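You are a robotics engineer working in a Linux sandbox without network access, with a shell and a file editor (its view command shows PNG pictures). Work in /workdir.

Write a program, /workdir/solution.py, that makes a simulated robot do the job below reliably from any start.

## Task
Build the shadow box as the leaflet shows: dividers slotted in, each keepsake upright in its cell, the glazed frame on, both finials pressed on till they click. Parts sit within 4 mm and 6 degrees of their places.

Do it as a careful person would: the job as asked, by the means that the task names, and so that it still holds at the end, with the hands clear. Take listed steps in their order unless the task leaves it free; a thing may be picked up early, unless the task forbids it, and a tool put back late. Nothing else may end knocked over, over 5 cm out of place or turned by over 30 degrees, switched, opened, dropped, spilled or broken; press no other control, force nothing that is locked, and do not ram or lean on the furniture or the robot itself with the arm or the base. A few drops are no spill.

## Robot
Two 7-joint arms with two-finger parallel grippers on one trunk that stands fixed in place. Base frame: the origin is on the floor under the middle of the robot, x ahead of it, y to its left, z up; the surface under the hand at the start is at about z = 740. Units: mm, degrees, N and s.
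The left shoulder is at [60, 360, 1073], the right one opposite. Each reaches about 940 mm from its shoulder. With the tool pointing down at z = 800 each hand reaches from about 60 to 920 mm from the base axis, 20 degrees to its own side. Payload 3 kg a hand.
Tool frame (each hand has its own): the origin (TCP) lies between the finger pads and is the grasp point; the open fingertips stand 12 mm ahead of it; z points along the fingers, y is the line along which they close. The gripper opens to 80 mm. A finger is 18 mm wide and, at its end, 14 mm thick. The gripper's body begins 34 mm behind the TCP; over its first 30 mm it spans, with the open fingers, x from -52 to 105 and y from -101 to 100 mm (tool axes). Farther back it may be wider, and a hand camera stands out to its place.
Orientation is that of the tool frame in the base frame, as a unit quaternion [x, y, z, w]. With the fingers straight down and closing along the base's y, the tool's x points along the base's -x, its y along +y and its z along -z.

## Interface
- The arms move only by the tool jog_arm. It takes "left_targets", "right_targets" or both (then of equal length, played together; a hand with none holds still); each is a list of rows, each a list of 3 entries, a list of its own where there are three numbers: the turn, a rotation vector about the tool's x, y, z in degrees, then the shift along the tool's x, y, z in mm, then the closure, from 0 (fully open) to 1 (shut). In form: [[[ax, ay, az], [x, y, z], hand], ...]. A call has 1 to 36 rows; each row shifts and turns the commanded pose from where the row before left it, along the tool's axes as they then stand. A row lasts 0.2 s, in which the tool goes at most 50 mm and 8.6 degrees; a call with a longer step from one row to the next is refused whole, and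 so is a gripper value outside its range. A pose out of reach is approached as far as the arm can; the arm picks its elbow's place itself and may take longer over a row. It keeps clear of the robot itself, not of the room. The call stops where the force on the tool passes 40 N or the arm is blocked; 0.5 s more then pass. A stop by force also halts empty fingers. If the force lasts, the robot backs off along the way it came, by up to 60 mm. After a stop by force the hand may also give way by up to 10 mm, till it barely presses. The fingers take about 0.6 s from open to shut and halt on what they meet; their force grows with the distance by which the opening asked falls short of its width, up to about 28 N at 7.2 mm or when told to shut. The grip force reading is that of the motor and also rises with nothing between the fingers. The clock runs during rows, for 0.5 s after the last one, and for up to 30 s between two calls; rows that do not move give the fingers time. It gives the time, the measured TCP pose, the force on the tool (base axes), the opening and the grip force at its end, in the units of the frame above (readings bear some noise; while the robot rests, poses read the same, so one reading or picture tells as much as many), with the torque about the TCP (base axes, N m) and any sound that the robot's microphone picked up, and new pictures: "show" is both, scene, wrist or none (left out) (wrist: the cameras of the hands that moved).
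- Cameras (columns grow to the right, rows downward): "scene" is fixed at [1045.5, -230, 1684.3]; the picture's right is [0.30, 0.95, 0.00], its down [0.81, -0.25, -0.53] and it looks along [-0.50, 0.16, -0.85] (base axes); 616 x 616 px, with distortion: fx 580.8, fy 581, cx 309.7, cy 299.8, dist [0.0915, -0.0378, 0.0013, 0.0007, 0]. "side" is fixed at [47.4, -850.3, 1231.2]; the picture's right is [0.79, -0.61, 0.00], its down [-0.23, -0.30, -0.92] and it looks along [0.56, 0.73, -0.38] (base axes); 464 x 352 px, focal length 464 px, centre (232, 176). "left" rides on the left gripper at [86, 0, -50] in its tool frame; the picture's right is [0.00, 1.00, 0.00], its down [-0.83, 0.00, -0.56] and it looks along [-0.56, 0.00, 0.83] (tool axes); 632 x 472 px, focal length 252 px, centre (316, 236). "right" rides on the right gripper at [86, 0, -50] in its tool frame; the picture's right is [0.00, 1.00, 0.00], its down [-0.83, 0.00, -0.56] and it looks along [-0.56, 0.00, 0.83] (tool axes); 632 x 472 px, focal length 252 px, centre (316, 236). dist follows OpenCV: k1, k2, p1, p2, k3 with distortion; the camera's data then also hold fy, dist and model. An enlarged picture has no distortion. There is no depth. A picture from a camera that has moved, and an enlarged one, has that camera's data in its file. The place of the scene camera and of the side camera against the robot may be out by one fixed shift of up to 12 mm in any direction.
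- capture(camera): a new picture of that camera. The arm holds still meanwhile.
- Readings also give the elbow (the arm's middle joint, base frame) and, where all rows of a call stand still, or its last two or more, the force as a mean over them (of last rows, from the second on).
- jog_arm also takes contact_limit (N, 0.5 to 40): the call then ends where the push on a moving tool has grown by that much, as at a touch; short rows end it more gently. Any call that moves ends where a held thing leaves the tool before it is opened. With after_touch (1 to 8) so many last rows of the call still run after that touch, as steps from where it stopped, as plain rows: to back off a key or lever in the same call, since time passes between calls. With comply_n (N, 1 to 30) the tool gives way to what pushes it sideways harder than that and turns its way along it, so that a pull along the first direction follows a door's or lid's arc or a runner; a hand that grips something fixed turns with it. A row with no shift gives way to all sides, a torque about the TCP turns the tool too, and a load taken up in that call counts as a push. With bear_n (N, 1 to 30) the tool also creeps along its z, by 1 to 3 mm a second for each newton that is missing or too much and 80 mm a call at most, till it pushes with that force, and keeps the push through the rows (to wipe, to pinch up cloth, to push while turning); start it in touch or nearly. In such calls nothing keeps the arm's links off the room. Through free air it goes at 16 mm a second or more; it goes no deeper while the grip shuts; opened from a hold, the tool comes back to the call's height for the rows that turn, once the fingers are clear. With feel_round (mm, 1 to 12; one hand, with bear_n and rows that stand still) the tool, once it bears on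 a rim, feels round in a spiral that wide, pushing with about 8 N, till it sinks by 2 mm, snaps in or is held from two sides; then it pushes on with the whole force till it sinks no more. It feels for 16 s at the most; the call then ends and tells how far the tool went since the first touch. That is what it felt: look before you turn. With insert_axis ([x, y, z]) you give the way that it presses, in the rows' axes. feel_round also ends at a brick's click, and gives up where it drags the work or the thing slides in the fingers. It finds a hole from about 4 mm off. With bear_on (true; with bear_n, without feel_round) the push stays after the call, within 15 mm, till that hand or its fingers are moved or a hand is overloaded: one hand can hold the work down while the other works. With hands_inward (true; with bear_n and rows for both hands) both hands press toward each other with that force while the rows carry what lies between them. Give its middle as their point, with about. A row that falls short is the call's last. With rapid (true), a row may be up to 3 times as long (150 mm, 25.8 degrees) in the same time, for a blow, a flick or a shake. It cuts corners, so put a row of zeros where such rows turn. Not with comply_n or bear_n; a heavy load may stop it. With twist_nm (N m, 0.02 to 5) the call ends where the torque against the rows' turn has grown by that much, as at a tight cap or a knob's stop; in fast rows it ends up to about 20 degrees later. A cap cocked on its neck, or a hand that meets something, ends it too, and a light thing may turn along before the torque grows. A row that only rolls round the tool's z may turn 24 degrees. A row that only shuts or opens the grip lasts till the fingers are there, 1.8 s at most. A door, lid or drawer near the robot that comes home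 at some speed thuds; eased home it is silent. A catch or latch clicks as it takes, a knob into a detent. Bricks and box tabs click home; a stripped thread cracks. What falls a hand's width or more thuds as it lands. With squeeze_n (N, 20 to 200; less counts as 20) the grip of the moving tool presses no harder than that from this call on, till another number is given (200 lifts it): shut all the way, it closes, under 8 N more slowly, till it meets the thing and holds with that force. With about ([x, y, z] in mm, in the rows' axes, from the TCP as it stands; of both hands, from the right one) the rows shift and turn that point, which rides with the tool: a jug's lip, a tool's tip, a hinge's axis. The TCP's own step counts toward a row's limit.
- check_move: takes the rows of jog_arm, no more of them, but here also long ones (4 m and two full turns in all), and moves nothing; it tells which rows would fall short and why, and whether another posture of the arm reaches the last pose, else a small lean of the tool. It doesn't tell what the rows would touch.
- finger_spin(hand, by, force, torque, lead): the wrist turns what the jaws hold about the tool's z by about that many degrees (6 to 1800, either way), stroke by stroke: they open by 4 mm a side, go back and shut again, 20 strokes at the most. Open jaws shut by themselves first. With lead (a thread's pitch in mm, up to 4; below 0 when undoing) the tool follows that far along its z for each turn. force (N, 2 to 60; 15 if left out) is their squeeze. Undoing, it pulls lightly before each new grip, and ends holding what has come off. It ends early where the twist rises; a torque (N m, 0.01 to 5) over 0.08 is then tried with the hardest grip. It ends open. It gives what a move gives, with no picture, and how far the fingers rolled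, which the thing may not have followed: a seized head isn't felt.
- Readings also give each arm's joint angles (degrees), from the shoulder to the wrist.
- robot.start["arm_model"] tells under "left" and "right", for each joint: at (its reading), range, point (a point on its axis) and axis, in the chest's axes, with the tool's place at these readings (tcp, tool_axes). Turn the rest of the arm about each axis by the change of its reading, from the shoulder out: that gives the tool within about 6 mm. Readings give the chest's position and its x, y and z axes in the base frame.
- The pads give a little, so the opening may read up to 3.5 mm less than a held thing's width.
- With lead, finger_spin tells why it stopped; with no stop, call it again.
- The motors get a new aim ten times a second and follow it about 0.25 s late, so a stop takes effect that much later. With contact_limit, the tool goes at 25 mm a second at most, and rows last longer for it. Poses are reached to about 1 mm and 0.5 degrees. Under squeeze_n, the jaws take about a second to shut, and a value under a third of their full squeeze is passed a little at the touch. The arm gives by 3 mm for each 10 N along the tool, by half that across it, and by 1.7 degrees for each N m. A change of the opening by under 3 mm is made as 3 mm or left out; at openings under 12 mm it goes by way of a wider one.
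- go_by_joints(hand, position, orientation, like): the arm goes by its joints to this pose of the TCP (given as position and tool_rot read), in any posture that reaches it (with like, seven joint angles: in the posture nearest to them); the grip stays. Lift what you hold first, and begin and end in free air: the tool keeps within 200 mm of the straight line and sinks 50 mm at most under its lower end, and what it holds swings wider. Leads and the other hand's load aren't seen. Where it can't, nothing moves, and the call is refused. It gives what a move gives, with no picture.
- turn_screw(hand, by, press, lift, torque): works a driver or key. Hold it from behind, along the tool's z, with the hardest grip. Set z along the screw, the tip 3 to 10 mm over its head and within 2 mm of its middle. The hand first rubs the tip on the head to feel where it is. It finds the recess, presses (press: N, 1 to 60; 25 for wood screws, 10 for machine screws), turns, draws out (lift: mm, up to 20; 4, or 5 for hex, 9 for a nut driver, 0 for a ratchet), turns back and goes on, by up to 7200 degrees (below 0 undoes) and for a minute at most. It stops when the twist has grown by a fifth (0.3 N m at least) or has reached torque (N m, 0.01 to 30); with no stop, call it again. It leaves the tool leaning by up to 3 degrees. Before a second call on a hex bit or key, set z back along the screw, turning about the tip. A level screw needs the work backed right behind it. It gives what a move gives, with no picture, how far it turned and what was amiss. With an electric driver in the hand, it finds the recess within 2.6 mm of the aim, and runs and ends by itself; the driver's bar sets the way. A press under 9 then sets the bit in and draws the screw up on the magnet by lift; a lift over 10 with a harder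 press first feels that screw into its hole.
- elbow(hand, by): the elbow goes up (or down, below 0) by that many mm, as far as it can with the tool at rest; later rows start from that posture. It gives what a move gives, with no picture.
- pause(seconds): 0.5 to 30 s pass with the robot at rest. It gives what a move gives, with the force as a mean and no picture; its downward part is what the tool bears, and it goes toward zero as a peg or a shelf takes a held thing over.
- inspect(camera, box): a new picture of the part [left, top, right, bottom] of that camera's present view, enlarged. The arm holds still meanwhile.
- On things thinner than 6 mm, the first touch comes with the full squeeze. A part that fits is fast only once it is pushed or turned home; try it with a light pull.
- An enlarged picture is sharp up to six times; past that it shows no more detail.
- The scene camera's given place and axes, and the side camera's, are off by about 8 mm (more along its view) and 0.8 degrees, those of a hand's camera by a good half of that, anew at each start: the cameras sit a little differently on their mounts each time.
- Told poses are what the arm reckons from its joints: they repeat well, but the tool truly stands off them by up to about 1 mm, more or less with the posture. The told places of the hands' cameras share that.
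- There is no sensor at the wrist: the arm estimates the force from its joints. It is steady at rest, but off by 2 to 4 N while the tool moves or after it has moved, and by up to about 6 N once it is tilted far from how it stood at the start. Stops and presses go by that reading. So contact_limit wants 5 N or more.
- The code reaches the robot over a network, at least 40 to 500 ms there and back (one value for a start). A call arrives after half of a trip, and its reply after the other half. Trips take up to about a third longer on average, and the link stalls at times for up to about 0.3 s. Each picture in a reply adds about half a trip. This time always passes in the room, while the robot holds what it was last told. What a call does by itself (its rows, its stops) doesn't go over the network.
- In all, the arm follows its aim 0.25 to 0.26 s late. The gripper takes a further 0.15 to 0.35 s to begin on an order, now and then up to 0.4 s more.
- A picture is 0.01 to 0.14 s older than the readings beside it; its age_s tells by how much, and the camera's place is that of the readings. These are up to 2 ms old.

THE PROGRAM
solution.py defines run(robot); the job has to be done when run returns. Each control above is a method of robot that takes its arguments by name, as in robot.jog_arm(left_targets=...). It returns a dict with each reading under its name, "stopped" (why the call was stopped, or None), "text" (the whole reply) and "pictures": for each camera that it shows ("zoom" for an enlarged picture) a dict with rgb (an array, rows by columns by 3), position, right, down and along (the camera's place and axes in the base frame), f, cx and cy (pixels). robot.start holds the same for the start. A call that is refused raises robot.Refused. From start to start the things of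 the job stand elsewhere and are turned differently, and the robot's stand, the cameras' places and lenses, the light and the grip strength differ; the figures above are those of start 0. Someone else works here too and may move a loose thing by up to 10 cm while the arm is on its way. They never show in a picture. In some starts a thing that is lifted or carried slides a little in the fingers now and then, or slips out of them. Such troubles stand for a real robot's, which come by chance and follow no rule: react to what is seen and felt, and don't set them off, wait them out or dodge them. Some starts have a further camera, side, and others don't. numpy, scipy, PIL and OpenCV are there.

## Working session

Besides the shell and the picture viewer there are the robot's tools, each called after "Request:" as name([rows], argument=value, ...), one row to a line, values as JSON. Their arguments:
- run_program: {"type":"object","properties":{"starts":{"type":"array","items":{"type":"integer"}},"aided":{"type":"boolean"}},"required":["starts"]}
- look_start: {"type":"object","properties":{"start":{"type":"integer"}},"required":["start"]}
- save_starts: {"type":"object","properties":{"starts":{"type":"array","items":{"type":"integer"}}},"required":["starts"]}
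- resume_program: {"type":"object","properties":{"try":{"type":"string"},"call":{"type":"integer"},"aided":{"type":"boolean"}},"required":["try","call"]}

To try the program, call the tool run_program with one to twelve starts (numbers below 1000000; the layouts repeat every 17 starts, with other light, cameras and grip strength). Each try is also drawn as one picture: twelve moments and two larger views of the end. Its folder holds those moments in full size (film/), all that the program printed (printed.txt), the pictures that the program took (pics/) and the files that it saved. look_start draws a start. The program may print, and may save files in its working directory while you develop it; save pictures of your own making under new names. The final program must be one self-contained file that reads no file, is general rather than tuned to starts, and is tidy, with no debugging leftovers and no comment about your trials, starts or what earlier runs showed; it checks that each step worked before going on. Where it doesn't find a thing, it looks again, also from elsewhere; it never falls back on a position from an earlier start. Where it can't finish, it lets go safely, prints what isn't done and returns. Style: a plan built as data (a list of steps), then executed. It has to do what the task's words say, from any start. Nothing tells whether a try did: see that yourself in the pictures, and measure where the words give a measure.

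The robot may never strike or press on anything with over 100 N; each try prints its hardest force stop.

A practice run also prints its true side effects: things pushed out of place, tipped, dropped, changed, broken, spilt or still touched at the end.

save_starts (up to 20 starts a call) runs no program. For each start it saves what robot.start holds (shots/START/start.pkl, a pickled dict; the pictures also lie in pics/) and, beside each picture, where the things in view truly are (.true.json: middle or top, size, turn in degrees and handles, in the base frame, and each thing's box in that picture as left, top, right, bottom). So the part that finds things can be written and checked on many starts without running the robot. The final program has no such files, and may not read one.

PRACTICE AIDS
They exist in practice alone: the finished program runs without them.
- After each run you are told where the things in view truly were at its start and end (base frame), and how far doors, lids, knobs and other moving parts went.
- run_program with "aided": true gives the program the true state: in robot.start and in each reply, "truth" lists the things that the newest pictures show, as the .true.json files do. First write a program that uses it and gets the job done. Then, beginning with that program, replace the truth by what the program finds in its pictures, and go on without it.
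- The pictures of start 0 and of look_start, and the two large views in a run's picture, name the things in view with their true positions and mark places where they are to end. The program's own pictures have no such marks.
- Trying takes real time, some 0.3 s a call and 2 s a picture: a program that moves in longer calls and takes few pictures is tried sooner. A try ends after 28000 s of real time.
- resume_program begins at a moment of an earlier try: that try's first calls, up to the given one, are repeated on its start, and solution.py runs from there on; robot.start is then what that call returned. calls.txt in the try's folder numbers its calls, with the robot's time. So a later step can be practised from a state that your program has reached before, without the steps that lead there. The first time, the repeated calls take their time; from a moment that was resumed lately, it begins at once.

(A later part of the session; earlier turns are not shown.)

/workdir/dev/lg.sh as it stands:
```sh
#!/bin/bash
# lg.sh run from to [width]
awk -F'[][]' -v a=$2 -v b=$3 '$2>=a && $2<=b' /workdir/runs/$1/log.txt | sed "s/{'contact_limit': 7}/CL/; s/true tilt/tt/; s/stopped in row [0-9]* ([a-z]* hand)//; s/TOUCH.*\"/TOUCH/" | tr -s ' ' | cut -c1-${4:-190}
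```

Request:
run_program(starts=[102,104,105,106,107,108,109,110,111,112,117,118], aided=true)

```text
start 102: the program ran to its end; ended at 1024 s after 678 calls; force stops 0; side effects: none; picture: runs/019_start102/film.png
truly, at the start (base frame, mm): shadow box case middle [650.0, -50.0, 774.0], turned -90.0 degrees; long teal divider middle [644.0, 220.0, 766.0], turned -90.0 degrees; short yellow divider middle [712.0, 220.0, 766.0], turned -90.0 degrees; long teal divider middle [678.0, 220.0, 766.0], turned -90.0 degrees; short yellow divider middle [746.0, 220.0, 766.0], turned -90.0 degrees; red cotton reel middle [448.0, 124.0, 760.0], turned -81.0 degrees; white watch face middle [521.0, 180.0, 753.0], turned -175.0 degrees; tiny green ink bottle middle [471.0, 337.0, 760.0], turned -143.0 degrees; orange toadstool middle [552.0, 320.0, 761.0], turned 178.0 degrees; pink cast rose middle [492.0, -105.0, 757.0], turned 73.0 degrees; blue thimble middle [466.0, 247.0, 759.0], turned 77.0 degrees; gold cog middle [421.0, -127.0, 751.0], turned 123.0 degrees; purple china knob middle [441.0, -229.0, 759.0], turned 149.0 degrees; small brown nest middle [426.0, 45.0, 757.0], turned -133.0 degrees; glazed gold frame middle [601.0, -415.0, 754.0], turned 90.0 degrees; black finial middle [565.0, -189.0, 756.0], turned 158.0 degrees
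truly, at the end (base frame, mm): shadow box case middle [639.0, -73.0, 774.0], turned -85.0 degrees; long teal divider middle [600.0, -77.0, 767.0], turned -85.0 degrees; short yellow divider middle [632.0, -106.0, 767.0], turned 5.0 degrees; long teal divider middle [658.0, -72.0, 767.0], turned -85.0 degrees; short yellow divider middle [626.0, -42.0, 767.0], turned 5.0 degrees; red cotton reel middle [448.0, 124.0, 760.0], turned -81.0 degrees; white watch face middle [521.0, 180.0, 753.0], turned -175.0 degrees; tiny green ink bottle middle [471.0, 337.0, 760.0], turned -143.0 degrees; orange toadstool middle [552.0, 320.0, 761.0], turned 178.0 degrees; pink cast rose middle [492.0, -105.0, 757.0], turned 73.0 degrees; blue thimble middle [466.0, 247.0, 759.0], turned 77.0 degrees; gold cog middle [421.0, -127.0, 751.0], turned 123.0 degrees; purple china knob middle [441.0, -229.0, 759.0], turned 149.0 degrees; small brown nest middle [426.0, 45.0, 757.0], turned -133.0 degrees; glazed gold frame middle [601.0, -415.0, 754.0], turned 90.0 degrees; black finial middle [565.0, -197.0, 756.0], turned 162.0 degrees
Stopped: it did not come to rest in its place. Not done: short divider at (-33, 0) in the case; ink bottle at (66, 58) in the case; watch face at (0, 58) in the case; cotton reel at (-66, 58) in the case; thimble at (66, 0) in the case; rose at (0, 0) in the case; toadstool at (-66, 0) in the case; nest at (66, -58) in the case; china knob at (0, -58) in the case; cog at (-66, -58) in the case; glazed frame at (0, 0) in the case; finial at (103, 0) in the case; finial at (-103, 0) in the case
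1218s cpu 29s n 678 FINAL ink bo[-222.1  471.5   -6.5]t0 watch [-166.3  248.8   -6.5]t0 cotton[-233.6  127.    -6.5]t0 thimbl[-169.3  386.6   -6. ]t0 rose[-137.5  -31.2   -5.8]t0 toadst[-71.8 328.1  -6. ]t0 nest[-151.5  189.6   -9. ]t31 china [-130.8 -150.1   -6.5]t0 cog[-145.  -113.9   -9. ]t15 glazed[ -28.5 -341.2  -33.8]t0 finial[-73.5 -20.6 -47. ]t0 finial[ -55.6 -225.8  -47. ]t0; 112:long divider would not go do

start 104: the program ran to its end; ended at 1 s after 3 calls; force stops 0; side effects: none; picture: runs/019_start104/film.png
truly, at the start (base frame, mm): shadow box case middle [599.0, 0.0, 774.0], turned -90.0 degrees; long teal divider middle [594.0, 270.0, 766.0], turned -90.0 degrees; short yellow divider middle [662.0, 270.0, 766.0], turned -90.0 degrees; long teal divider middle [628.0, 270.0, 766.0], turned -90.0 degrees; short yellow divider middle [696.0, 270.0, 766.0], turned -90.0 degrees; red cotton reel middle [404.0, -351.0, 760.0], turned -147.0 degrees; white watch face middle [506.0, 202.0, 753.0], turned 19.0 degrees; tiny green ink bottle middle [416.0, -81.0, 760.0], turned 164.0 degrees; orange toadstool middle [456.0, 298.0, 761.0], turned -46.0 degrees; pink cast rose middle [375.0, 9.0, 753.0], turned 77.0 degrees; blue thimble middle [372.0, 206.0, 751.0], turned -144.0 degrees; gold cog middle [440.0, 70.0, 754.0], turned -90.0 degrees; purple china knob middle [468.0, -182.0, 759.0], turned -120.0 degrees; small brown nest middle [373.0, 139.0, 756.0], turned -34.0 degrees; glazed gold frame middle [610.0, -275.0, 754.0], turned -90.0 degrees; black finial middle [437.0, -275.0, 756.0], turned 143.0 degrees
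truly, at the end (base frame, mm): shadow box case middle [599.0, 0.0, 774.0], turned -90.0 degrees; long teal divider middle [594.0, 270.0, 766.0], turned -90.0 degrees; short yellow divider middle [662.0, 270.0, 766.0], turned -90.0 degrees; long teal divider middle [628.0, 270.0, 766.0], turned -90.0 degrees; short yellow divider middle [696.0, 270.0, 766.0], turned -90.0 degrees; red cotton reel middle [404.0, -351.0, 760.0], turned -147.0 degrees; white watch face middle [506.0, 202.0, 753.0], turned 19.0 degrees; tiny green ink bottle middle [416.0, -81.0, 760.0], turned 164.0 degrees; orange toadstool middle [456.0, 298.0, 761.0], turned -46.0 degrees; pink cast rose middle [375.0, 9.0, 753.0], turned 77.0 degrees; blue thimble middle [372.0, 206.0, 751.0], turned -144.0 degrees; gold cog middle [440.0, 70.0, 754.0], turned -90.0 degrees; purple china knob middle [468.0, -182.0, 759.0], turned -120.0 degrees; small brown nest middle [373.0, 139.0, 756.0], turned -34.0 degrees; glazed gold frame middle [610.0, -275.0, 754.0], turned -90.0 degrees; black finial middle [437.0, -275.0, 756.0], turned 143.0 degrees
Stopped: -0.0012499999999999734 is not a number from 0 to 1. Not done: long divider at (0, 29) in the case; long divider at (0, -29) in the case; short divider at (33, 0) in the case; short divider at (-33, 0) in the case; ink bottle at (66, 58) in the case; watch face at (0, 58) in the case; cotton reel at (-66, 58) in the case; thimble at (66, 0) in the case; rose at (0, 0) in the case; toadstool at (-66, 0) in the case; nest at (66, -58) in the case; china knob at (0, -58) in the case; cog at (-66, -58) in the case; glazed frame at (0, 0) in the case; finial at (103, 0) in the case; finial at (-103, 0) in the case
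^^^^^
  File "solution.py", line 738, in move
    reply = self.read(self.robot.jog_arm(**{f'{self.name}_targets': rows[first:first + 36]}, **options))
                      ~~~~~~~~~~~~~~~~~~^^^^^^^^^^^^^^^^^^^^^^^^^^^^^^^^^^^^^^^^^^^^^^^^^^^^^^^^^^^^^^^
  File "solution.py", line 1520, in f
    r = getattr(s._r, n)(**k); _N[0] += 1; s._note(r)
           ~~~~~~~~~~~~^^
Refused: -0.0012499999999999734 is not a number from 0 to 1

1s cpu 0s n 1

start 105: the program ran to its end; ended at 1622 s after 1164 calls; force stops 0; side effects: none; picture: runs/019_start105/film.png
truly, at the start (base frame, mm): shadow box case middle [639.0, -80.0, 774.0], turned 179.0 degrees; long teal divider middle [644.0, 220.0, 766.0], turned -90.0 degrees; short yellow divider middle [712.0, 220.0, 766.0], turned -90.0 degrees; long teal divider middle [678.0, 220.0, 766.0], turned -90.0 degrees; short yellow divider middle [746.0, 220.0, 766.0], turned -90.0 degrees; red cotton reel middle [438.0, -140.0, 760.0], turned -33.0 degrees; white watch face middle [504.0, 171.0, 753.0], turned 36.0 degrees; tiny green ink bottle middle [567.0, 186.0, 760.0], turned 102.0 degrees; orange toadstool middle [493.0, 250.0, 761.0], turned 81.0 degrees; pink cast rose middle [490.0, -190.0, 757.0], turned -90.0 degrees; blue thimble middle [516.0, 348.0, 759.0], turned 118.0 degrees; gold cog middle [508.0, -270.0, 754.0], turned 134.0 degrees; purple china knob middle [477.0, 9.0, 759.0], turned -134.0 degrees; small brown nest middle [442.0, 187.0, 760.0], turned -21.0 degrees; glazed gold frame middle [674.0, -404.0, 754.0], turned 174.0 degrees; black finial middle [452.0, -73.0, 756.0], turned 163.0 degrees
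truly, at the end (base frame, mm): shadow box case middle [636.0, -88.0, 774.0], turned 179.0 degrees; long teal divider middle [636.0, -107.0, 767.0], turned 0.0 degrees; short yellow divider middle [603.0, -78.0, 767.0], turned -91.0 degrees; long teal divider middle [637.0, -49.0, 767.0], turned -1.0 degrees; short yellow divider middle [670.0, -79.0, 767.0], turned -91.0 degrees; red cotton reel middle [702.0, -137.0, 766.0], turned 21.0 degrees; white watch face middle [635.0, -136.0, 759.0], turned -36.0 degrees; tiny green ink bottle middle [571.0, -135.0, 766.0], turned 102.0 degrees; orange toadstool middle [702.0, -78.0, 767.0], turned 134.0 degrees; pink cast rose middle [636.0, -79.0, 763.0], turned -36.0 degrees; blue thimble middle [570.0, -78.0, 765.0], turned 117.0 degrees; gold cog middle [703.0, -21.0, 760.0], turned -173.0 degrees; purple china knob middle [637.0, -20.0, 765.0], turned -80.0 degrees; small brown nest middle [571.0, -20.0, 766.0], turned -11.0 degrees; glazed gold frame middle [636.0, -78.0, 788.0], turned 179.0 degrees; black finial middle [533.0, -77.0, 803.0], turned 158.0 degrees
1647s cpu 67s n 1164 FINAL finial[-206.2    3.3    0. ]t0; 180:long divider would not go down; 342:short divider would not go down; 409:short divider would not go down; 469:short divider would not go down; 496:short divider slipped; 608:short divider would not go down; 902:stopped in row 3 (left hand): held thing

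start 106: the program ran to its end; ended at 832 s after 563 calls; force stops 0; side effects: none; picture: runs/019_start106/film.png
truly, at the start (base frame, mm): shadow box case middle [500.0, -50.0, 774.0], turned -90.0 degrees; long teal divider middle [494.0, 220.0, 766.0], turned -90.0 degrees; short yellow divider middle [562.0, 220.0, 766.0], turned -90.0 degrees; long teal divider middle [528.0, 220.0, 766.0], turned -90.0 degrees; short yellow divider middle [596.0, 220.0, 766.0], turned -90.0 degrees; red cotton reel middle [314.0, 121.0, 760.0], turned 121.0 degrees; white watch face middle [385.0, 247.0, 753.0], turned -166.0 degrees; tiny green ink bottle middle [319.0, 229.0, 760.0], turned 132.0 degrees; orange toadstool middle [368.0, 383.0, 757.0], turned 82.0 degrees; pink cast rose middle [264.0, -344.0, 749.0], turned 91.0 degrees; blue thimble middle [343.0, -57.0, 759.0], turned 101.0 degrees; gold cog middle [422.0, 149.0, 754.0], turned -81.0 degrees; purple china knob middle [322.0, -110.0, 759.0], turned -85.0 degrees; small brown nest middle [321.0, 311.0, 760.0], turned -105.0 degrees; glazed gold frame middle [510.0, -325.0, 754.0], turned -90.0 degrees; black finial middle [327.0, -193.0, 756.0], turned -31.0 degrees
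truly, at the end (base frame, mm): shadow box case middle [499.0, -50.0, 774.0], turned -90.0 degrees; long teal divider middle [461.0, -50.0, 767.0], turned -90.0 degrees; short yellow divider middle [490.0, -83.0, 767.0], turned 0.0 degrees; long teal divider middle [519.0, -51.0, 767.0], turned -90.0 degrees; short yellow divider middle [490.0, -17.0, 767.0], turned 0.0 degrees; red cotton reel middle [547.0, 17.0, 766.0], turned 122.0 degrees; white watch face middle [548.0, -49.0, 759.0], turned -165.0 degrees; tiny green ink bottle middle [548.0, -115.0, 766.0], turned 132.0 degrees; orange toadstool middle [368.0, 383.0, 757.0], turned 82.0 degrees; pink cast rose middle [264.0, -344.0, 749.0], turned 91.0 degrees; blue thimble middle [492.0, -115.0, 765.0], turned 65.0 degrees; gold cog middle [422.0, 149.0, 754.0], turned -81.0 degrees; purple china knob middle [322.0, -110.0, 759.0], turned -85.0 degrees; small brown nest middle [321.0, 311.0, 760.0], turned -105.0 degrees; glazed gold frame middle [510.0, -325.0, 754.0], turned -90.0 degrees; black finial middle [327.0, -193.0, 756.0], turned -31.0 degrees
Stopped: no hand can get at the rose. Not done: rose at (0, 0) in the case; toadstool at (-66, 0) in the case; nest at (66, -58) in the case; china knob at (0, -58) in the case; cog at (-66, -58) in the case; glazed frame at (0, 0) in the case; finial at (103, 0) in the case; finial at (-103, 0) in the case
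796s cpu 48s n 563 FINAL thimbl[2.5 1.  0. ]t0 rose[-225.5 -294.   -13.8]t0 toadst[-121.5  367.   -10. ]t21 nest[-110.5  427.    -6. ]t0 china [-109.5  -60.    -6.5]t0 cog[ -9.5 133.   -6. ]t0 glazed[  20.5 -275.   -33.8]t0 finial[-162.5  -40.   -47. ]t0 finial[-162.5 -246.   -47. ]t0; 20:right camera did not make out case; 445:aside rose; 445:no hand can get at rose; 459:aside rose; 459:no hand can get at rose; 473

start 107: the program ran to its end; ended at 136 s after 64 calls; force stops 0; side effects: none; picture: runs/019_start107/film.png
truly, at the start (base frame, mm): shadow box case middle [500.0, -50.0, 774.0], turned -90.0 degrees; long teal divider middle [494.0, 220.0, 766.0], turned -90.0 degrees; short yellow divider middle [562.0, 220.0, 766.0], turned -90.0 degrees; long teal divider middle [528.0, 220.0, 766.0], turned -90.0 degrees; short yellow divider middle [596.0, 220.0, 766.0], turned -90.0 degrees; red cotton reel middle [355.0, 113.0, 760.0], turned 80.0 degrees; white watch face middle [318.0, -64.0, 753.0], turned 73.0 degrees; tiny green ink bottle middle [288.0, 88.0, 760.0], turned -112.0 degrees; orange toadstool middle [454.0, 322.0, 761.0], turned 59.0 degrees; pink cast rose middle [278.0, -152.0, 754.0], turned 103.0 degrees; blue thimble middle [366.0, 316.0, 759.0], turned 175.0 degrees; gold cog middle [305.0, -309.0, 754.0], turned 174.0 degrees; purple china knob middle [315.0, 255.0, 759.0], turned 65.0 degrees; small brown nest middle [300.0, 175.0, 760.0], turned -56.0 degrees; glazed gold frame middle [510.0, -325.0, 754.0], turned -90.0 degrees; black finial middle [277.0, 30.0, 748.0], turned -25.0 degrees
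truly, at the end (base frame, mm): shadow box case middle [500.0, -50.0, 774.0], turned -90.0 degrees; long teal divider middle [494.0, 220.0, 766.0], turned -90.0 degrees; short yellow divider middle [562.0, 220.0, 766.0], turned -90.0 degrees; long teal divider middle [528.0, 220.0, 766.0], turned -90.0 degrees; short yellow divider middle [596.0, 220.0, 766.0], turned -90.0 degrees; red cotton reel middle [355.0, 113.0, 760.0], turned 80.0 degrees; white watch face middle [318.0, -64.0, 753.0], turned 73.0 degrees; tiny green ink bottle middle [288.0, 88.0, 760.0], turned -112.0 degrees; orange toadstool middle [454.0, 322.0, 761.0], turned 59.0 degrees; pink cast rose middle [278.0, -152.0, 754.0], turned 103.0 degrees; blue thimble middle [366.0, 316.0, 759.0], turned 175.0 degrees; gold cog middle [305.0, -309.0, 754.0], turned 174.0 degrees; purple china knob middle [315.0, 255.0, 759.0], turned 65.0 degrees; small brown nest middle [300.0, 175.0, 760.0], turned -56.0 degrees; glazed gold frame middle [510.0, -325.0, 754.0], turned -90.0 degrees; black finial middle [277.0, 30.0, 748.0], turned -25.0 degrees
Stopped: the right camera did not make out the case. Not done: long divider at (0, 29) in the case; long divider at (0, -29) in the case; short divider at (33, 0) in the case; short divider at (-33, 0) in the case; ink bottle at (66, 58) in the case; watch face at (0, 58) in the case; cotton reel at (-66, 58) in the case; thimble at (66, 0) in the case; rose at (0, 0) in the case; toadstool at (-66, 0) in the case; nest at (66, -58) in the case; china knob at (0, -58) in the case; cog at (-66, -58) in the case; glazed frame at (0, 0) in the case; finial at (103, 0) in the case; finial at (-103, 0) in the case
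Traceback (most recent call last):
  File "solution.py", line 1601, in run
    if 'now' in _T: _final(rb)
                    ~~~~~~^^^^
  File "solution.py", line 1577, in _final
    c = c[0]; C = Pose.level(*c['centre'][:2], 748, wrapped(c['yaw'], b.scene.case.pose.yaw, 180)) @ Pose((0, -9.5, 0)); out = []
                                                                      ^^^^^^^^^^^^^^^^^^^^^
AttributeError: 'NoneType' object has no attribute 'yaw'

145s cpu 10s n 64 20:right camera did not make out case; 40:right camera did not make out case; 60:right camera did not make out case

start 108: the program ran to its end; ended at 662 s after 412 calls; force stops 0; side effects: none; picture: runs/019_start108/film.png
truly, at the start (base frame, mm): shadow box case middle [500.0, -50.0, 774.0], turned -90.0 degrees; long teal divider middle [494.0, 220.0, 766.0], turned -90.0 degrees; short yellow divider middle [562.0, 220.0, 766.0], turned -90.0 degrees; long teal divider middle [528.0, 220.0, 766.0], turned -90.0 degrees; short yellow divider middle [596.0, 220.0, 766.0], turned -90.0 degrees; red cotton reel middle [315.0, -377.0, 760.0], turned 155.0 degrees; white watch face middle [455.0, 380.0, 750.0], turned -46.0 degrees; tiny green ink bottle middle [254.0, 222.0, 752.0], turned -26.0 degrees; orange toadstool middle [348.0, 338.0, 761.0], turned 159.0 degrees; pink cast rose middle [277.0, -116.0, 753.0], turned 162.0 degrees; blue thimble middle [577.0, 89.0, 759.0], turned 42.0 degrees; gold cog middle [318.0, -38.0, 754.0], turned 88.0 degrees; purple china knob middle [310.0, 124.0, 759.0], turned -148.0 degrees; small brown nest middle [367.0, 222.0, 760.0], turned -79.0 degrees; glazed gold frame middle [510.0, -325.0, 754.0], turned -90.0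 degrees; black finial middle [368.0, -141.0, 756.0], turned -93.0 degrees
truly, at the end (base frame, mm): shadow box case middle [505.0, -54.0, 774.0], turned -88.0 degrees; long teal divider middle [494.0, 220.0, 766.0], turned -90.0 degrees; short yellow divider middle [562.0, 220.0, 766.0], turned -90.0 degrees; long teal divider middle [524.0, -54.0, 767.0], turned -88.0 degrees; short yellow divider middle [596.0, 220.0, 766.0], turned -90.0 degrees; red cotton reel middle [315.0, -377.0, 760.0], turned 155.0 degrees; white watch face middle [455.0, 380.0, 750.0], turned -46.0 degrees; tiny green ink bottle middle [254.0, 222.0, 752.0], turned -26.0 degrees; orange toadstool middle [348.0, 338.0, 761.0], turned 159.0 degrees; pink cast rose middle [277.0, -116.0, 753.0], turned 163.0 degrees; blue thimble middle [577.0, 89.0, 759.0], turned 42.0 degrees; gold cog middle [318.0, -38.0, 754.0], turned 88.0 degrees; purple china knob middle [310.0, 124.0, 759.0], turned -148.0 degrees; small brown nest middle [367.0, 222.0, 760.0], turned -79.0 degrees; glazed gold frame middle [510.0, -325.0, 754.0], turned -90.0 degrees; black finial middle [368.0, -141.0, 756.0], turned -93.0 degrees
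Stopped: the long divider would not go down. Not done: long divider at (0, 29) in the case; long divider at (0, -29) in the case; short divider at (33, 0) in the case; short divider at (-33, 0) in the case; ink bottle at (66, 58) in the case; watch face at (0, 58) in the case; cotton reel at (-66, 58) in the case; thimble at (66, 0) in the case; rose at (0, 0) in the case; toadstool at (-66, 0) in the case; nest at (66, -58) in the case; china knob at (0, -58) in the case; cog at (-66, -58) in the case; glazed frame at (0, 0) in the case; finial at (103, 0) in the case; finial at (-103, 0) in the case
764s cpu 24s n 412 FINAL long d[57.5  1.3 -0.5]t0 short [ 65.3 307.3  -1.5]t0 short [ 67.6 241.4  -1.5]t0 ink bo[-301.8  340.3  -14.5]t118 watch [-98.5 432.3  -9.5]t19 cotton[-236.2 -390.7   -6.5]t0 thimbl[ 79.2 209.3  -6. ]t0 rose[-218.5  -61.7   -9.8]t31 toadst[-145.2  326.4   -6. ]t0 nest[-72.8 344.3  -6. ]t0 china [-127.5  180.4   -6.5]t0 cog[-117.2  -47.6   -6. ]t0 glazed[  14.5 -270.7  -33.8]t0 finial[-131.1

start 109: the program ran to its end; ended at 504 s after 319 calls; force stops 0; side effects: none; picture: runs/019_start109/film.png
truly, at the start (base frame, mm): shadow box case middle [600.0, 0.0, 774.0], turned -90.0 degrees; long teal divider middle [594.0, 270.0, 766.0], turned -90.0 degrees; short yellow divider middle [662.0, 270.0, 766.0], turned -90.0 degrees; long teal divider middle [628.0, 270.0, 766.0], turned -90.0 degrees; short yellow divider middle [696.0, 270.0, 766.0], turned -90.0 degrees; red cotton reel middle [370.0, 57.0, 756.0], turned -87.0 degrees; white watch face middle [380.0, 293.0, 752.0], turned 73.0 degrees; tiny green ink bottle middle [418.0, 224.0, 760.0], turned -128.0 degrees; orange toadstool middle [433.0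, 172.0, 761.0], turned 165.0 degrees; pink cast rose middle [386.0, -335.0, 757.0], turned 98.0 degrees; blue thimble middle [581.0, 446.0, 749.0], turned -1.0 degrees; gold cog middle [646.0, -167.0, 754.0], turned 123.0 degrees; purple china knob middle [510.0, -146.0, 759.0], turned -110.0 degrees; small brown nest middle [523.0, 155.0, 760.0], turned -88.0 degrees; glazed gold frame middle [649.0, -356.0, 754.0], turned -158.0 degrees; black finial middle [427.0, -181.0, 756.0], turned -141.0 degrees
truly, at the end (base frame, mm): shadow box case middle [604.0, 1.0, 774.0], turned -88.0 degrees; long teal divider middle [594.0, 270.0, 766.0], turned -90.0 degrees; short yellow divider middle [662.0, 270.0, 766.0], turned -90.0 degrees; long teal divider middle [625.0, 2.0, 767.0], turned -88.0 degrees; short yellow divider middle [696.0, 270.0, 766.0], turned -90.0 degrees; red cotton reel middle [370.0, 57.0, 756.0], turned -87.0 degrees; white watch face middle [380.0, 293.0, 752.0], turned 73.0 degrees; tiny green ink bottle middle [418.0, 224.0, 760.0], turned -128.0 degrees; orange toadstool middle [433.0, 172.0, 761.0], turned 165.0 degrees; pink cast rose middle [386.0, -335.0, 757.0], turned 98.0 degrees; blue thimble middle [581.0, 446.0, 749.0], turned -1.0 degrees; gold cog middle [646.0, -167.0, 754.0], turned 123.0 degrees; purple china knob middle [510.0, -146.0, 759.0], turned -110.0 degrees; small brown nest middle [523.0, 155.0, 760.0], turned -88.0 degrees; glazed gold frame middle [649.0, -356.0, 754.0], turned -158.0 degrees; black finial middle [427.0, -181.0, 756.0], turned -141.0 degrees
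Stopped: it did not come to rest in its place. Not done: long divider at (0, 29) in the case; long divider at (0, -29) in the case; short divider at (33, 0) in the case; short divider at (-33, 0) in the case; ink bottle at (66, 58) in the case; watch face at (0, 58) in the case; cotton reel at (-66, 58) in the case; thimble at (66, 0) in the case; rose at (0, 0) in the case; toadstool at (-66, 0) in the case; nest at (66, -58) in the case; china knob at (0, -58) in the case; cog at (-66, -58) in the case; glazed frame at (0, 0) in the case; finial at (103, 0) in the case; finial at (-103, 0) in the case
525s cpu 23s n 319 FINAL long d[59.5  2.3 -0.5]t0 short [ 66.3 302.3  -1.5]t0 short [ 68.6 236.4  -1.5]t0 ink bo[-236.8  287.3   -6.5]t0 watch [-272.5  290.3   -7.5]t25 cotton[-280.2  -11.7  -10.5]t18 thimbl[-15.8 511.3 -16. ]t96 rose[-208.5 -335.7   -5.8]t0 toadst[-159.2  105.4   -6. ]t0 nest[-15.8 222.3  -6. ]t0 china [ -26.5 -144.6   -6.5]t0 cog[ 111.8 -231.6   -6. ]t0 glazed[  54.5 -356.7  -33.8]t0 finial[-171.1

start 110: the program ran to its end; ended at 313 s after 193 calls; force stops 0; side effects: none; picture: runs/019_start110/film.png
truly, at the start (base frame, mm): shadow box case middle [650.0, -50.0, 774.0], turned -90.0 degrees; long teal divider middle [644.0, 220.0, 766.0], turned -90.0 degrees; short yellow divider middle [712.0, 220.0, 766.0], turned -90.0 degrees; long teal divider middle [678.0, 220.0, 766.0], turned -90.0 degrees; short yellow divider middle [746.0, 220.0, 766.0], turned -90.0 degrees; red cotton reel middle [426.0, 29.0, 758.0], turned -137.0 degrees; white watch face middle [541.0, 235.0, 753.0], turned 14.0 degrees; tiny green ink bottle middle [466.0, 187.0, 760.0], turned -132.0 degrees; orange toadstool middle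 [497.0, 108.0, 761.0], turned -108.0 degrees; pink cast rose middle [436.0, -288.0, 757.0], turned -119.0 degrees; blue thimble middle [457.0, 273.0, 759.0], turned -120.0 degrees; gold cog middle [419.0, -114.0, 750.0], turned 152.0 degrees; purple china knob middle [447.0, -52.0, 759.0], turned -89.0 degrees; small brown nest middle [493.0, 326.0, 760.0], turned 117.0 degrees; glazed gold frame middle [638.0, -349.0, 754.0], turned -4.0 degrees; black finial middle [425.0, -336.0, 748.0], turned 60.0 degrees
truly, at the end (base frame, mm): shadow box case middle [650.0, -50.0, 774.0], turned -90.0 degrees; long teal divider middle [642.0, 220.0, 766.0], turned -90.0 degrees; short yellow divider middle [710.0, 220.0, 766.0], turned -90.0 degrees; long teal divider middle [668.0, -49.0, 767.0], turned -90.0 degrees; short yellow divider middle [744.0, 220.0, 766.0], turned -90.0 degrees; red cotton reel middle [426.0, 29.0, 758.0], turned -137.0 degrees; white watch face middle [541.0, 235.0, 753.0], turned 14.0 degrees; tiny green ink bottle middle [466.0, 187.0, 760.0], turned -132.0 degrees; orange toadstool middle [497.0, 108.0, 761.0], turned -108.0 degrees; pink cast rose middle [436.0, -288.0, 757.0], turned -119.0 degrees; blue thimble middle [457.0, 273.0, 759.0], turned -120.0 degrees; gold cog middle [419.0, -114.0, 750.0], turned 152.0 degrees; purple china knob middle [447.0, -52.0, 759.0], turned -89.0 degrees; small brown nest middle [493.0, 326.0, 760.0], turned 117.0 degrees; glazed gold frame middle [638.0, -349.0, 754.0], turned -4.0 degrees; black finial middle [425.0, -336.0, 748.0], turned 60.0 degrees
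Stopped: no hand can get at the long divider. Not done: long divider at (0, -29) in the case; short divider at (33, 0) in the case; short divider at (-33, 0) in the case; ink bottle at (66, 58) in the case; watch face at (0, 58) in the case; cotton reel at (-66, 58) in the case; thimble at (66, 0) in the case; rose at (0, 0) in the case; toadstool at (-66, 0) in the case; nest at (66, -58) in the case; china knob at (0, -58) in the case; cog at (-66, -58) in the case; glazed frame at (0, 0) in the case; finial at (103, 0) in the case; finial at (-103, 0) in the case
292s cpu 26s n 193 FINAL long d[56.5  1.  -0.5]t0 short [ 69.5 303.   -1.5]t0 short [ 69.5 237.   -1.5]t0 ink bo[-232.5  303.    -6.5]t0 watch [-157.5  285.    -6.5]t0 cotton[-272.5   13.    -8.5]t28 thimbl[-183.5  389.    -6. ]t0 rose[-204.5 -238.    -5.8]t0 toadst[-143.5   92.    -6. ]t0 nest[-89.5 442.   -6. ]t0 china [-135.5   -2.    -6.5]t0 cog[-163.5 -130.   -10. ]t14 glazed[  -2.5 -299.   -33.8]t0 finial[-215

start 111: the program ran to its end; ended at 113 s after 64 calls; force stops 0; side effects: none; picture: runs/019_start111/film.png
truly, at the start (base frame, mm): shadow box case middle [649.0, 0.0, 774.0], turned -90.0 degrees; long teal divider middle [644.0, 270.0, 766.0], turned -90.0 degrees; short yellow divider middle [712.0, 270.0, 766.0], turned -90.0 degrees; long teal divider middle [678.0, 270.0, 766.0], turned -90.0 degrees; short yellow divider middle [746.0, 270.0, 766.0], turned -90.0 degrees; red cotton reel middle [490.0, -70.0, 760.0], turned -90.0 degrees; white watch face middle [501.0, 303.0, 753.0], turned 93.0 degrees; tiny green ink bottle middle [540.0, 395.0, 760.0], turned 80.0 degrees; orange toadstool middle [659.0, 403.0, 761.0], turned 79.0 degrees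; pink cast rose middle [420.0, -25.0, 749.0], turned 149.0 degrees; blue thimble middle [422.0, 164.0, 751.0], turned -88.0 degrees; gold cog middle [444.0, 62.0, 754.0], turned 139.0 degrees; purple china knob middle [463.0, -167.0, 759.0], turned 104.0 degrees; small brown nest middle [481.0, 200.0, 760.0], turned 103.0 degrees; glazed gold frame middle [660.0, -275.0, 754.0], turned -90.0 degrees; black finial middle [613.0, -130.0, 756.0], turned 179.0 degrees
truly, at the end (base frame, mm): shadow box case middle [649.0, 0.0, 774.0], turned -90.0 degrees; long teal divider middle [644.0, 270.0, 766.0], turned -90.0 degrees; short yellow divider middle [712.0, 270.0, 766.0], turned -90.0 degrees; long teal divider middle [678.0, 270.0, 766.0], turned -90.0 degrees; short yellow divider middle [746.0, 270.0, 766.0], turned -90.0 degrees; red cotton reel middle [490.0, -70.0, 760.0], turned -90.0 degrees; white watch face middle [501.0, 303.0, 753.0], turned 93.0 degrees; tiny green ink bottle middle [540.0, 395.0, 760.0], turned 80.0 degrees; orange toadstool middle [659.0, 403.0, 761.0], turned 79.0 degrees; pink cast rose middle [420.0, -25.0, 749.0], turned 149.0 degrees; blue thimble middle [422.0, 164.0, 751.0], turned -88.0 degrees; gold cog middle [444.0, 62.0, 754.0], turned 139.0 degrees; purple china knob middle [463.0, -167.0, 759.0], turned 104.0 degrees; small brown nest middle [481.0, 200.0, 760.0], turned 103.0 degrees; glazed gold frame middle [660.0, -275.0, 754.0], turned -90.0 degrees; black finial middle [613.0, -130.0, 756.0], turned 179.0 degrees
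Stopped: the right camera did not make out the case. Not done: long divider at (0, 29) in the case; long divider at (0, -29) in the case; short divider at (33, 0) in the case; short divider at (-33, 0) in the case; ink bottle at (66, 58) in the case; watch face at (0, 58) in the case; cotton reel at (-66, 58) in the case; thimble at (66, 0) in the case; rose at (0, 0) in the case; toadstool at (-66, 0) in the case; nest at (66, -58) in the case; china knob at (0, -58) in the case; cog at (-66, -58) in the case; glazed frame at (0, 0) in the case; finial at (103, 0) in the case; finial at (-103, 0) in the case
Traceback (most recent call last):
  File "solution.py", line 1601, in run
    if 'now' in _T: _final(rb)
                    ~~~~~~^^^^
  File "solution.py", line 1577, in _final
    c = c[0]; C = Pose.level(*c['centre'][:2], 748, wrapped(c['yaw'], b.scene.case.pose.yaw, 180)) @ Pose((0, -9.5, 0)); out = []
                                                                      ^^^^^^^^^^^^^^^^^^^^^
AttributeError: 'NoneType' object has no attribute 'yaw'

121s cpu 10s n 64 20:right camera did not make out case; 40:right camera did not make out case; 60:right camera did not make out case

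start 112: the program ran to its end; ended at 1447 s after 1048 calls; force stops 0; side effects: none; picture: runs/019_start112/film.png
truly, at the start (base frame, mm): shadow box case middle [549.0, 0.0, 774.0], turned -90.0 degrees; long teal divider middle [544.0, 270.0, 766.0], turned -90.0 degrees; short yellow divider middle [612.0, 270.0, 766.0], turned -90.0 degrees; long teal divider middle [578.0, 270.0, 766.0], turned -90.0 degrees; short yellow divider middle [646.0, 270.0, 766.0], turned -90.0 degrees; red cotton reel middle [324.0, -238.0, 757.0], turned 108.0 degrees; white watch face middle [426.0, 231.0, 753.0], turned -76.0 degrees; tiny green ink bottle middle [398.0, 411.0, 760.0], turned -159.0 degrees; orange toadstool middle [405.0, 299.0, 761.0], turned 177.0 degrees; pink cast rose middle [414.0, -343.0, 757.0], turned -35.0 degrees; blue thimble middle [453.0, 360.0, 759.0], turned 41.0 degrees; gold cog middle [325.0, 46.0, 751.0], turned -32.0 degrees; purple china knob middle [408.0, 159.0, 759.0], turned -41.0 degrees; small brown nest middle [343.0, 301.0, 760.0], turned -34.0 degrees; glazed gold frame middle [560.0, -275.0, 754.0], turned -90.0 degrees; black finial middle [349.0, -327.0, 756.0], turned 26.0 degrees
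truly, at the end (base frame, mm): shadow box case middle [542.0, 2.0, 774.0], turned -87.0 degrees; long teal divider middle [503.0, 0.0, 767.0], turned -87.0 degrees; short yellow divider middle [533.0, -32.0, 767.0], turned 3.0 degrees; long teal divider middle [561.0, 3.0, 767.0], turned -87.0 degrees; short yellow divider middle [530.0, 33.0, 767.0], turned 3.0 degrees; red cotton reel middle [587.0, 70.0, 766.0], turned 111.0 degrees; white watch face middle [590.0, 4.0, 759.0], turned -72.0 degrees; tiny green ink bottle middle [592.0, -63.0, 766.0], turned -157.0 degrees; orange toadstool middle [528.0, 66.0, 767.0], turned 144.0 degrees; pink cast rose middle [531.0, 1.0, 763.0], turned -77.0 degrees; blue thimble middle [535.0, -65.0, 765.0], turned 9.0 degrees; gold cog middle [471.0, 63.0, 760.0], turned -24.0 degrees; purple china knob middle [473.0, -2.0, 765.0], turned -74.0 degrees; small brown nest middle [477.0, -69.0, 766.0], turned -31.0 degrees; glazed gold frame middle [532.0, 2.0, 788.0], turned -86.0 degrees; black finial middle [526.0, 104.0, 803.0], turned 21.0 degrees
1434s cpu 59s n 1048 FINAL ink bo[-1.9 -1.6 -0.5]t0 finial[-11.9 205.4   0. ]t0; 159:long divider would not go down; 289:long divider would not go down; 936:stopped in row 9 (left hand): arm was bl; 939:stopped in row 3 (left hand): arm was bl; 964:stopped in row 4 (left hand): arm was bl; 1009:stopped in row 4 (left hand): arm was bl; 1020:stopped in row 3 (left hand): arm was bl

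start 117: the program ran to its end; ended at 1343 s after 856 calls; force stops 0; side effects: none; picture: runs/019_start117/film.png
truly, at the start (base frame, mm): shadow box case middle [750.0, -50.0, 774.0], turned -90.0 degrees; long teal divider middle [744.0, 220.0, 766.0], turned -90.0 degrees; short yellow divider middle [812.0, 220.0, 766.0], turned -90.0 degrees; long teal divider middle [778.0, 220.0, 766.0], turned -90.0 degrees; short yellow divider middle [846.0, 220.0, 766.0], turned -90.0 degrees; red cotton reel middle [595.0, 133.0, 760.0], turned -78.0 degrees; white watch face middle [594.0, 308.0, 753.0], turned -47.0 degrees; tiny green ink bottle middle [522.0, 113.0, 756.0], turned 82.0 degrees; orange toadstool middle [580.0, 248.0, 761.0], turned -15.0 degrees; pink cast rose middle [605.0, 80.0, 757.0], turned -5.0 degrees; blue thimble middle [630.0, 249.0, 759.0], turned -50.0 degrees; gold cog middle [565.0, 4.0, 754.0], turned 45.0 degrees; purple china knob middle [521.0, -301.0, 755.0], turned -83.0 degrees; small brown nest middle [677.0, 302.0, 760.0], turned -86.0 degrees; glazed gold frame middle [741.0, -386.0, 754.0], turned -102.0 degrees; black finial middle [751.0, -186.0, 756.0], turned -179.0 degrees
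truly, at the end (base frame, mm): shadow box case middle [753.0, -53.0, 774.0], turned -89.0 degrees; long teal divider middle [714.0, -55.0, 767.0], turned -89.0 degrees; short yellow divider middle [744.0, -87.0, 767.0], turned 2.0 degrees; long teal divider middle [772.0, -53.0, 767.0], turned -89.0 degrees; short yellow divider middle [742.0, -21.0, 767.0], turned 1.0 degrees; red cotton reel middle [801.0, 13.0, 766.0], turned -112.0 degrees; white watch face middle [802.0, -51.0, 759.0], turned -81.0 degrees; tiny green ink bottle middle [802.0, -117.0, 766.0], turned 83.0 degrees; orange toadstool middle [744.0, 14.0, 767.0], turned -49.0 degrees; pink cast rose middle [744.0, -51.0, 763.0], turned -40.0 degrees; blue thimble middle [745.0, -117.0, 765.0], turned -65.0 degrees; gold cog middle [685.0, 12.0, 760.0], turned 45.0 degrees; purple china knob middle [686.0, -53.0, 765.0], turned -79.0 degrees; small brown nest middle [687.0, -119.0, 766.0], turned -85.0 degrees; glazed gold frame middle [743.0, -54.0, 788.0], turned -89.0 degrees; black finial middle [745.0, -156.0, 803.0], turned 87.0 degrees
1328s cpu 54s n 856 FINAL finial[   3.3 -205.8    0. ]t0; 177:long divider would not go down

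start 118: the program ran to its end; ended at 2057 s after 1148 calls; force stops 0; side effects: none; picture: runs/019_start118/film.png
truly, at the start (base frame, mm): shadow box case middle [749.0, 50.0, 774.0], turned -90.0 degrees; long teal divider middle [744.0, 320.0, 766.0], turned -90.0 degrees; short yellow divider middle [812.0, 320.0, 766.0], turned -90.0 degrees; long teal divider middle [778.0, 320.0, 766.0], turned -90.0 degrees; short yellow divider middle [846.0, 320.0, 766.0], turned -90.0 degrees; red cotton reel middle [543.0, 72.0, 760.0], turned 98.0 degrees; white watch face middle [600.0, 76.0, 753.0], turned -29.0 degrees; tiny green ink bottle middle [524.0, 158.0, 756.0], turned 84.0 degrees; orange toadstool middle [648.0, 528.0, 753.0], turned 1.0 degrees; pink cast rose middle [589.0, -260.0, 757.0], turned -127.0 degrees; blue thimble middle [693.0, 483.0, 751.0], turned -147.0 degrees; gold cog middle [530.0, 285.0, 752.0], turned 103.0 degrees; purple china knob middle [619.0, 275.0, 759.0], turned -149.0 degrees; small brown nest middle [633.0, 355.0, 760.0], turned 93.0 degrees; glazed gold frame middle [760.0, -225.0, 754.0], turned -90.0 degrees; black finial middle [587.0, -23.0, 756.0], turned -44.0 degrees
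truly, at the end (base frame, mm): shadow box case middle [754.0, 49.0, 774.0], turned -90.0 degrees; long teal divider middle [716.0, 49.0, 767.0], turned -90.0 degrees; short yellow divider middle [744.0, 16.0, 767.0], turned 0.0 degrees; long teal divider middle [773.0, 49.0, 767.0], turned -90.0 degrees; short yellow divider middle [744.0, 83.0, 767.0], turned 0.0 degrees; red cotton reel middle [801.0, 116.0, 766.0], turned 98.0 degrees; white watch face middle [801.0, 51.0, 759.0], turned -29.0 degrees; tiny green ink bottle middle [801.0, -16.0, 766.0], turned 82.0 degrees; orange toadstool middle [745.0, 116.0, 767.0], turned 158.0 degrees; pink cast rose middle [744.0, 49.0, 763.0], turned -91.0 degrees; blue thimble middle [744.0, -16.0, 765.0], turned -93.0 degrees; gold cog middle [686.0, 116.0, 760.0], turned 114.0 degrees; purple china knob middle [686.0, 50.0, 765.0], turned -149.0 degrees; small brown nest middle [685.0, -16.0, 766.0], turned 93.0 degrees; glazed gold frame middle [745.0, 50.0, 788.0], turned -90.0 degrees; black finial middle [744.0, -54.0, 803.0], turned -43.0 degrees
1936s cpu 80s n 1148 FINAL watch [-1.5  2.  -0.5]t0 finial[  -0.5 -206.     0. ]t0; 188:long divider would not go down; 248:long divider would not go down; 377:long divider would not go down; 715:aside toadstool; 721:toadstool has been moved; 733:aside toadstool; 735:left hand fell short; 747:aside toadstool; 778:aside toadstool
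```

```bash
cd /workdir && dev/lg.sh 019_start108 60 200 200 | grep -v "align\|assign" | head -70
```

```text
[62] edges long divider [60, 62] shift [-0.9 2. -3.3] 0.55 tilt 1.3 q 0.86 ERR [ 0. 0.4 -2.8] tt 0 yaw -90.0
[62] edges long divider [60, 62] shift [-0. 0. -0.] 0.00 tilt 1.3 q 0.85 ERR [ 0. 0.4 -2.8] tt 0 yaw -90.0
[62] examined long divider [528. 220.1 749.7] yaw 90.6 tilt 1.3 ERR [ 0. 0.4 -2.8] tt 0 yaw -90.0
[62] misplacement [270.1 6.7]
[63] transfer left cost 4.7 open 18.5 drop 0 grip [ 0. 0. 25.] pick [528. 220.7 774.7] [ -1.3 -0. 0. -89.4] put [519.4 -49.2 779. ] [ 0. -0. 0. -89.4]
[69] edges long divider [69] shift [ 0.6 -0.4 0. ] 0.04 tilt 1.3 q 0.75 ERR [ 0.6 0. -2.8] tt 0 yaw -90.0
[70] jog left CL [527.6, 220.4, 774.4] F [-0.5, -0.5, 0.1] w 18.8 []
[72] picked w 3.6 short [0.3 0. 0. ]
[74] edges case [74] shift [-0.3 -0.2 -0. ] 0.05 tilt 0.0 q 0.67 ERR [-0.4 0.4 0.5] tt 0 yaw -90.0
[80] jog left CL [519.1, -49.4, 778.3] F [0.1, -0.4, -0.3] w 3.6 []
[87] edges case [85, 87] shift [ 0.8 0.1 -0. ] -0.03 tilt 0.0 q 0.67 ERR [0.4 0.4 0.5] tt 0 yaw -90.0
[87] examined case [490.9 -49.7 748. ] yaw -89.4 tilt 0.0 ERR [0.4 0.4 0.5] tt 0 yaw -90.0
[92] edges long divider [90, 92] shift [ 0.1 -1.7 -2.7] 0.14 tilt 0.4 q 0.64 ERR [ 0.1 -0.9 -3. ] tt 0 yaw -90.0
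[92] edges long divider [90, 92] shift [ 0.1 0. -0. ] 0.02 tilt 0.0 q 0.62 ERR [ 0.1 -0.8 -3. ] tt 0 yaw -90.0
[92] examined long divider [519.1 -50.8 750.5] yaw -89.2 tilt 0.0 ERR [ 0.1 -0.8 -3. ] tt 0 yaw -90.0
[92] misplacement [1.8 3.5]
[93] transfer left cost 5.6 open 18.5 drop 0 grip [ 0. 0. 25.] pick [519.1 -50.8 775.5] [ 0. -0. 0. -89.2] put [519.9 -49.4 779. ] [ 0. -0. 0. -89.4]
[99] edges long divider [99] shift [ 0.9 -1.1 0. ] 0.08 tilt 0.0 q 0.56 ERR [ 1. -1.9 -3. ] tt 0 yaw -90.0
[100] jog left CL [519.7, -50.6, 774.4] F [-0.7, 0.8, 0.8] w 18.4 []
[102] picked w 4.0 short [-0.1 0. -0.9]
[104] edges case [104] shift [ 0.2 -0.2 -0. ] 0.09 tilt 0.0 q 0.58 ERR [0.6 0.3 0.5] tt 0 yaw -90.0
[110] jog left CL [520.0, -48.7, 801.1] F [0.0, -1.1, 0.2] w 4.0 [": TOUCH]
[116] jog left CL [519.6, -50.2, 778.2] F [-0.7, 0.5, 0.2] w 4.0 []
[123] edges case [121, 123] shift [ 0.1 0.4 -0. ] 0.11 tilt 0.0 q 0.62 ERR [0.7 0.7 0.5] tt 0 yaw -90.0
[123] examined case [491.2 -49.4 748. ] yaw -89.2 tilt 0.0 ERR [0.7 0.7 0.5] tt 0 yaw -90.0
[128] edges long divider [126, 128] shift [ 0.2 -0.6 -2.4] 0.33 tilt 1.8 q 0.79 ERR [-0.2 -2.1 -1.7] tt 0 yaw -90.0
[128] edges long divider [126, 128] shift [ 0.1 -0. -0. ] -0.05 tilt 1.8 q 0.78 ERR [-0.1 -2.1 -1.7] tt 0 yaw -90.0
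[128] examined long divider [519.9 -50.7 751.8] yaw -89.3 tilt 1.8 ERR [-0.1 -2.1 -1.7] tt 0 yaw -90.0
[128] misplacement [2.6 5.4]
[129] transfer left cost 5.7 open 18.5 drop 0 grip [ 0. 0. 25.] pick [519.9 -51.5 776.8] [ 1.8 0. -0. -89.3] put [520.2 -49. 779. ] [ 0. -0. 0. -89.2]
[131] edges long divider [131] shift [ 0.6 -0.3 -0. ] 0.13 tilt 1.8 q 0.58 ERR [ 0.5 -2.4 -1.7] tt 0 yaw -90.0
[132] jog left CL [519.7, -51.7, 776.9] F [0.9, -0.3, -0.1] w 18.8 []
[134] picked w 3.6 short [0.2 0. 0.3]
[136] edges case [136] shift [-0.5 -0.3 -0. ] 0.06 tilt 0.0 q 0.64 ERR [0.3 0.4 0.5] tt 0 yaw -90.0
[141] jog left CL [519.6, -49.7, 803.4] F [0.2, -0.4, -0.3] w 3.6 [": TOUCH]
[147] jog left CL [519.9, -50.1, 803.2] F [-0.5, -0.7, 0.0] w 3.6 [": TOUCH]
[150] jog left CL [519.7, -48.8, 790.4] F [0.9, -0.1, -0.3] w 3.6 [": TOUCH]
[156] jog left CL [521.7, -49.7, 790.2] F [0.3, 0.6, 0.4] w 3.6 [": TOUCH]
[159] jog left CL [518.6, -49.8, 790.5] F [-0.7, -0.7, 0.5] w 3.6 [": TOUCH]
[163] jog left CL [519.5, -52.2, 790.8] F [-0.5, -0.3, -0.4] w 3.6 [": TOUCH]
[168] jog left CL [519.5, -47.3, 790.4] F [0.4, 0.1, 0.7] w 3.6 [": TOUCH]
[168] SETBACK the long divider would not go down
[170] jog left CL [520.0, -51.5, 790.0] F [0.1, 0.1, 1.4] w 3.6 [": TOUCH]
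[179] edges case [177, 179] shift [ 1.3 -2.5 -0. ] -0.22 tilt 0.0 q 0.60 ERR [0.6 0.8 0.5] tt 0 yaw -90.0
[179] examined case [492.1 -52.3 748. ] yaw -89.3 tilt 0.0 ERR [0.6 0.8 0.5] tt 0 yaw -90.0
[184] edges long divider [182, 184] shift [-0. 4.2 -1.9] 0.39 tilt 6.0 q 0.76 ERR [-0. 0.2 -5.8] tt 8 yaw -90.0
[184] edges long divider [182, 184] shift [-0. 0. 0.] 0.00 tilt 6.0 q 0.76 ERR [-0. 0.2 -5.8] tt 8 yaw -90.0
[184] examined long divider [519.9 -46.4 762.8] yaw -89.0 tilt 6.0 ERR [-0. 0.2 -5.8] tt 8 yaw -90.0
[184] misplacement [ 6.1 19.3]
[185] transfer left cost 6.1 open 18.5 drop 0 grip [ 0. 0. 25.] pick [520. -49. 787.7] [ 6. 0.2 -0. -89. ] put [521.1 -51.9 779. ] [ 0. -0. 0. -89.3]
[188] edges long divider [188] shift [ 0.7 -0.9 -0.1] 0.04 tilt 6.0 q 1.00 ERR [ 0.7 -0.7 -5.8] tt 8 yaw -90.0
[189] jog left CL [519.3, -49.6, 787.5] F [0.4, -0.4, -0.1] w 18.6 []
[191] picked w 4.0 short [-0.4 0. -0.1]
[193] edges case [193] shift [-0.4 -0.3 -0. ] 0.02 tilt 0.0 q 0.62 ERR [0.2 0.5 0.5] tt 0 yaw -90.0
[197] jog left CL [520.3, -52.6, 778.4] F [-0.7, 0.7, 0.7] w 4.0 []
```

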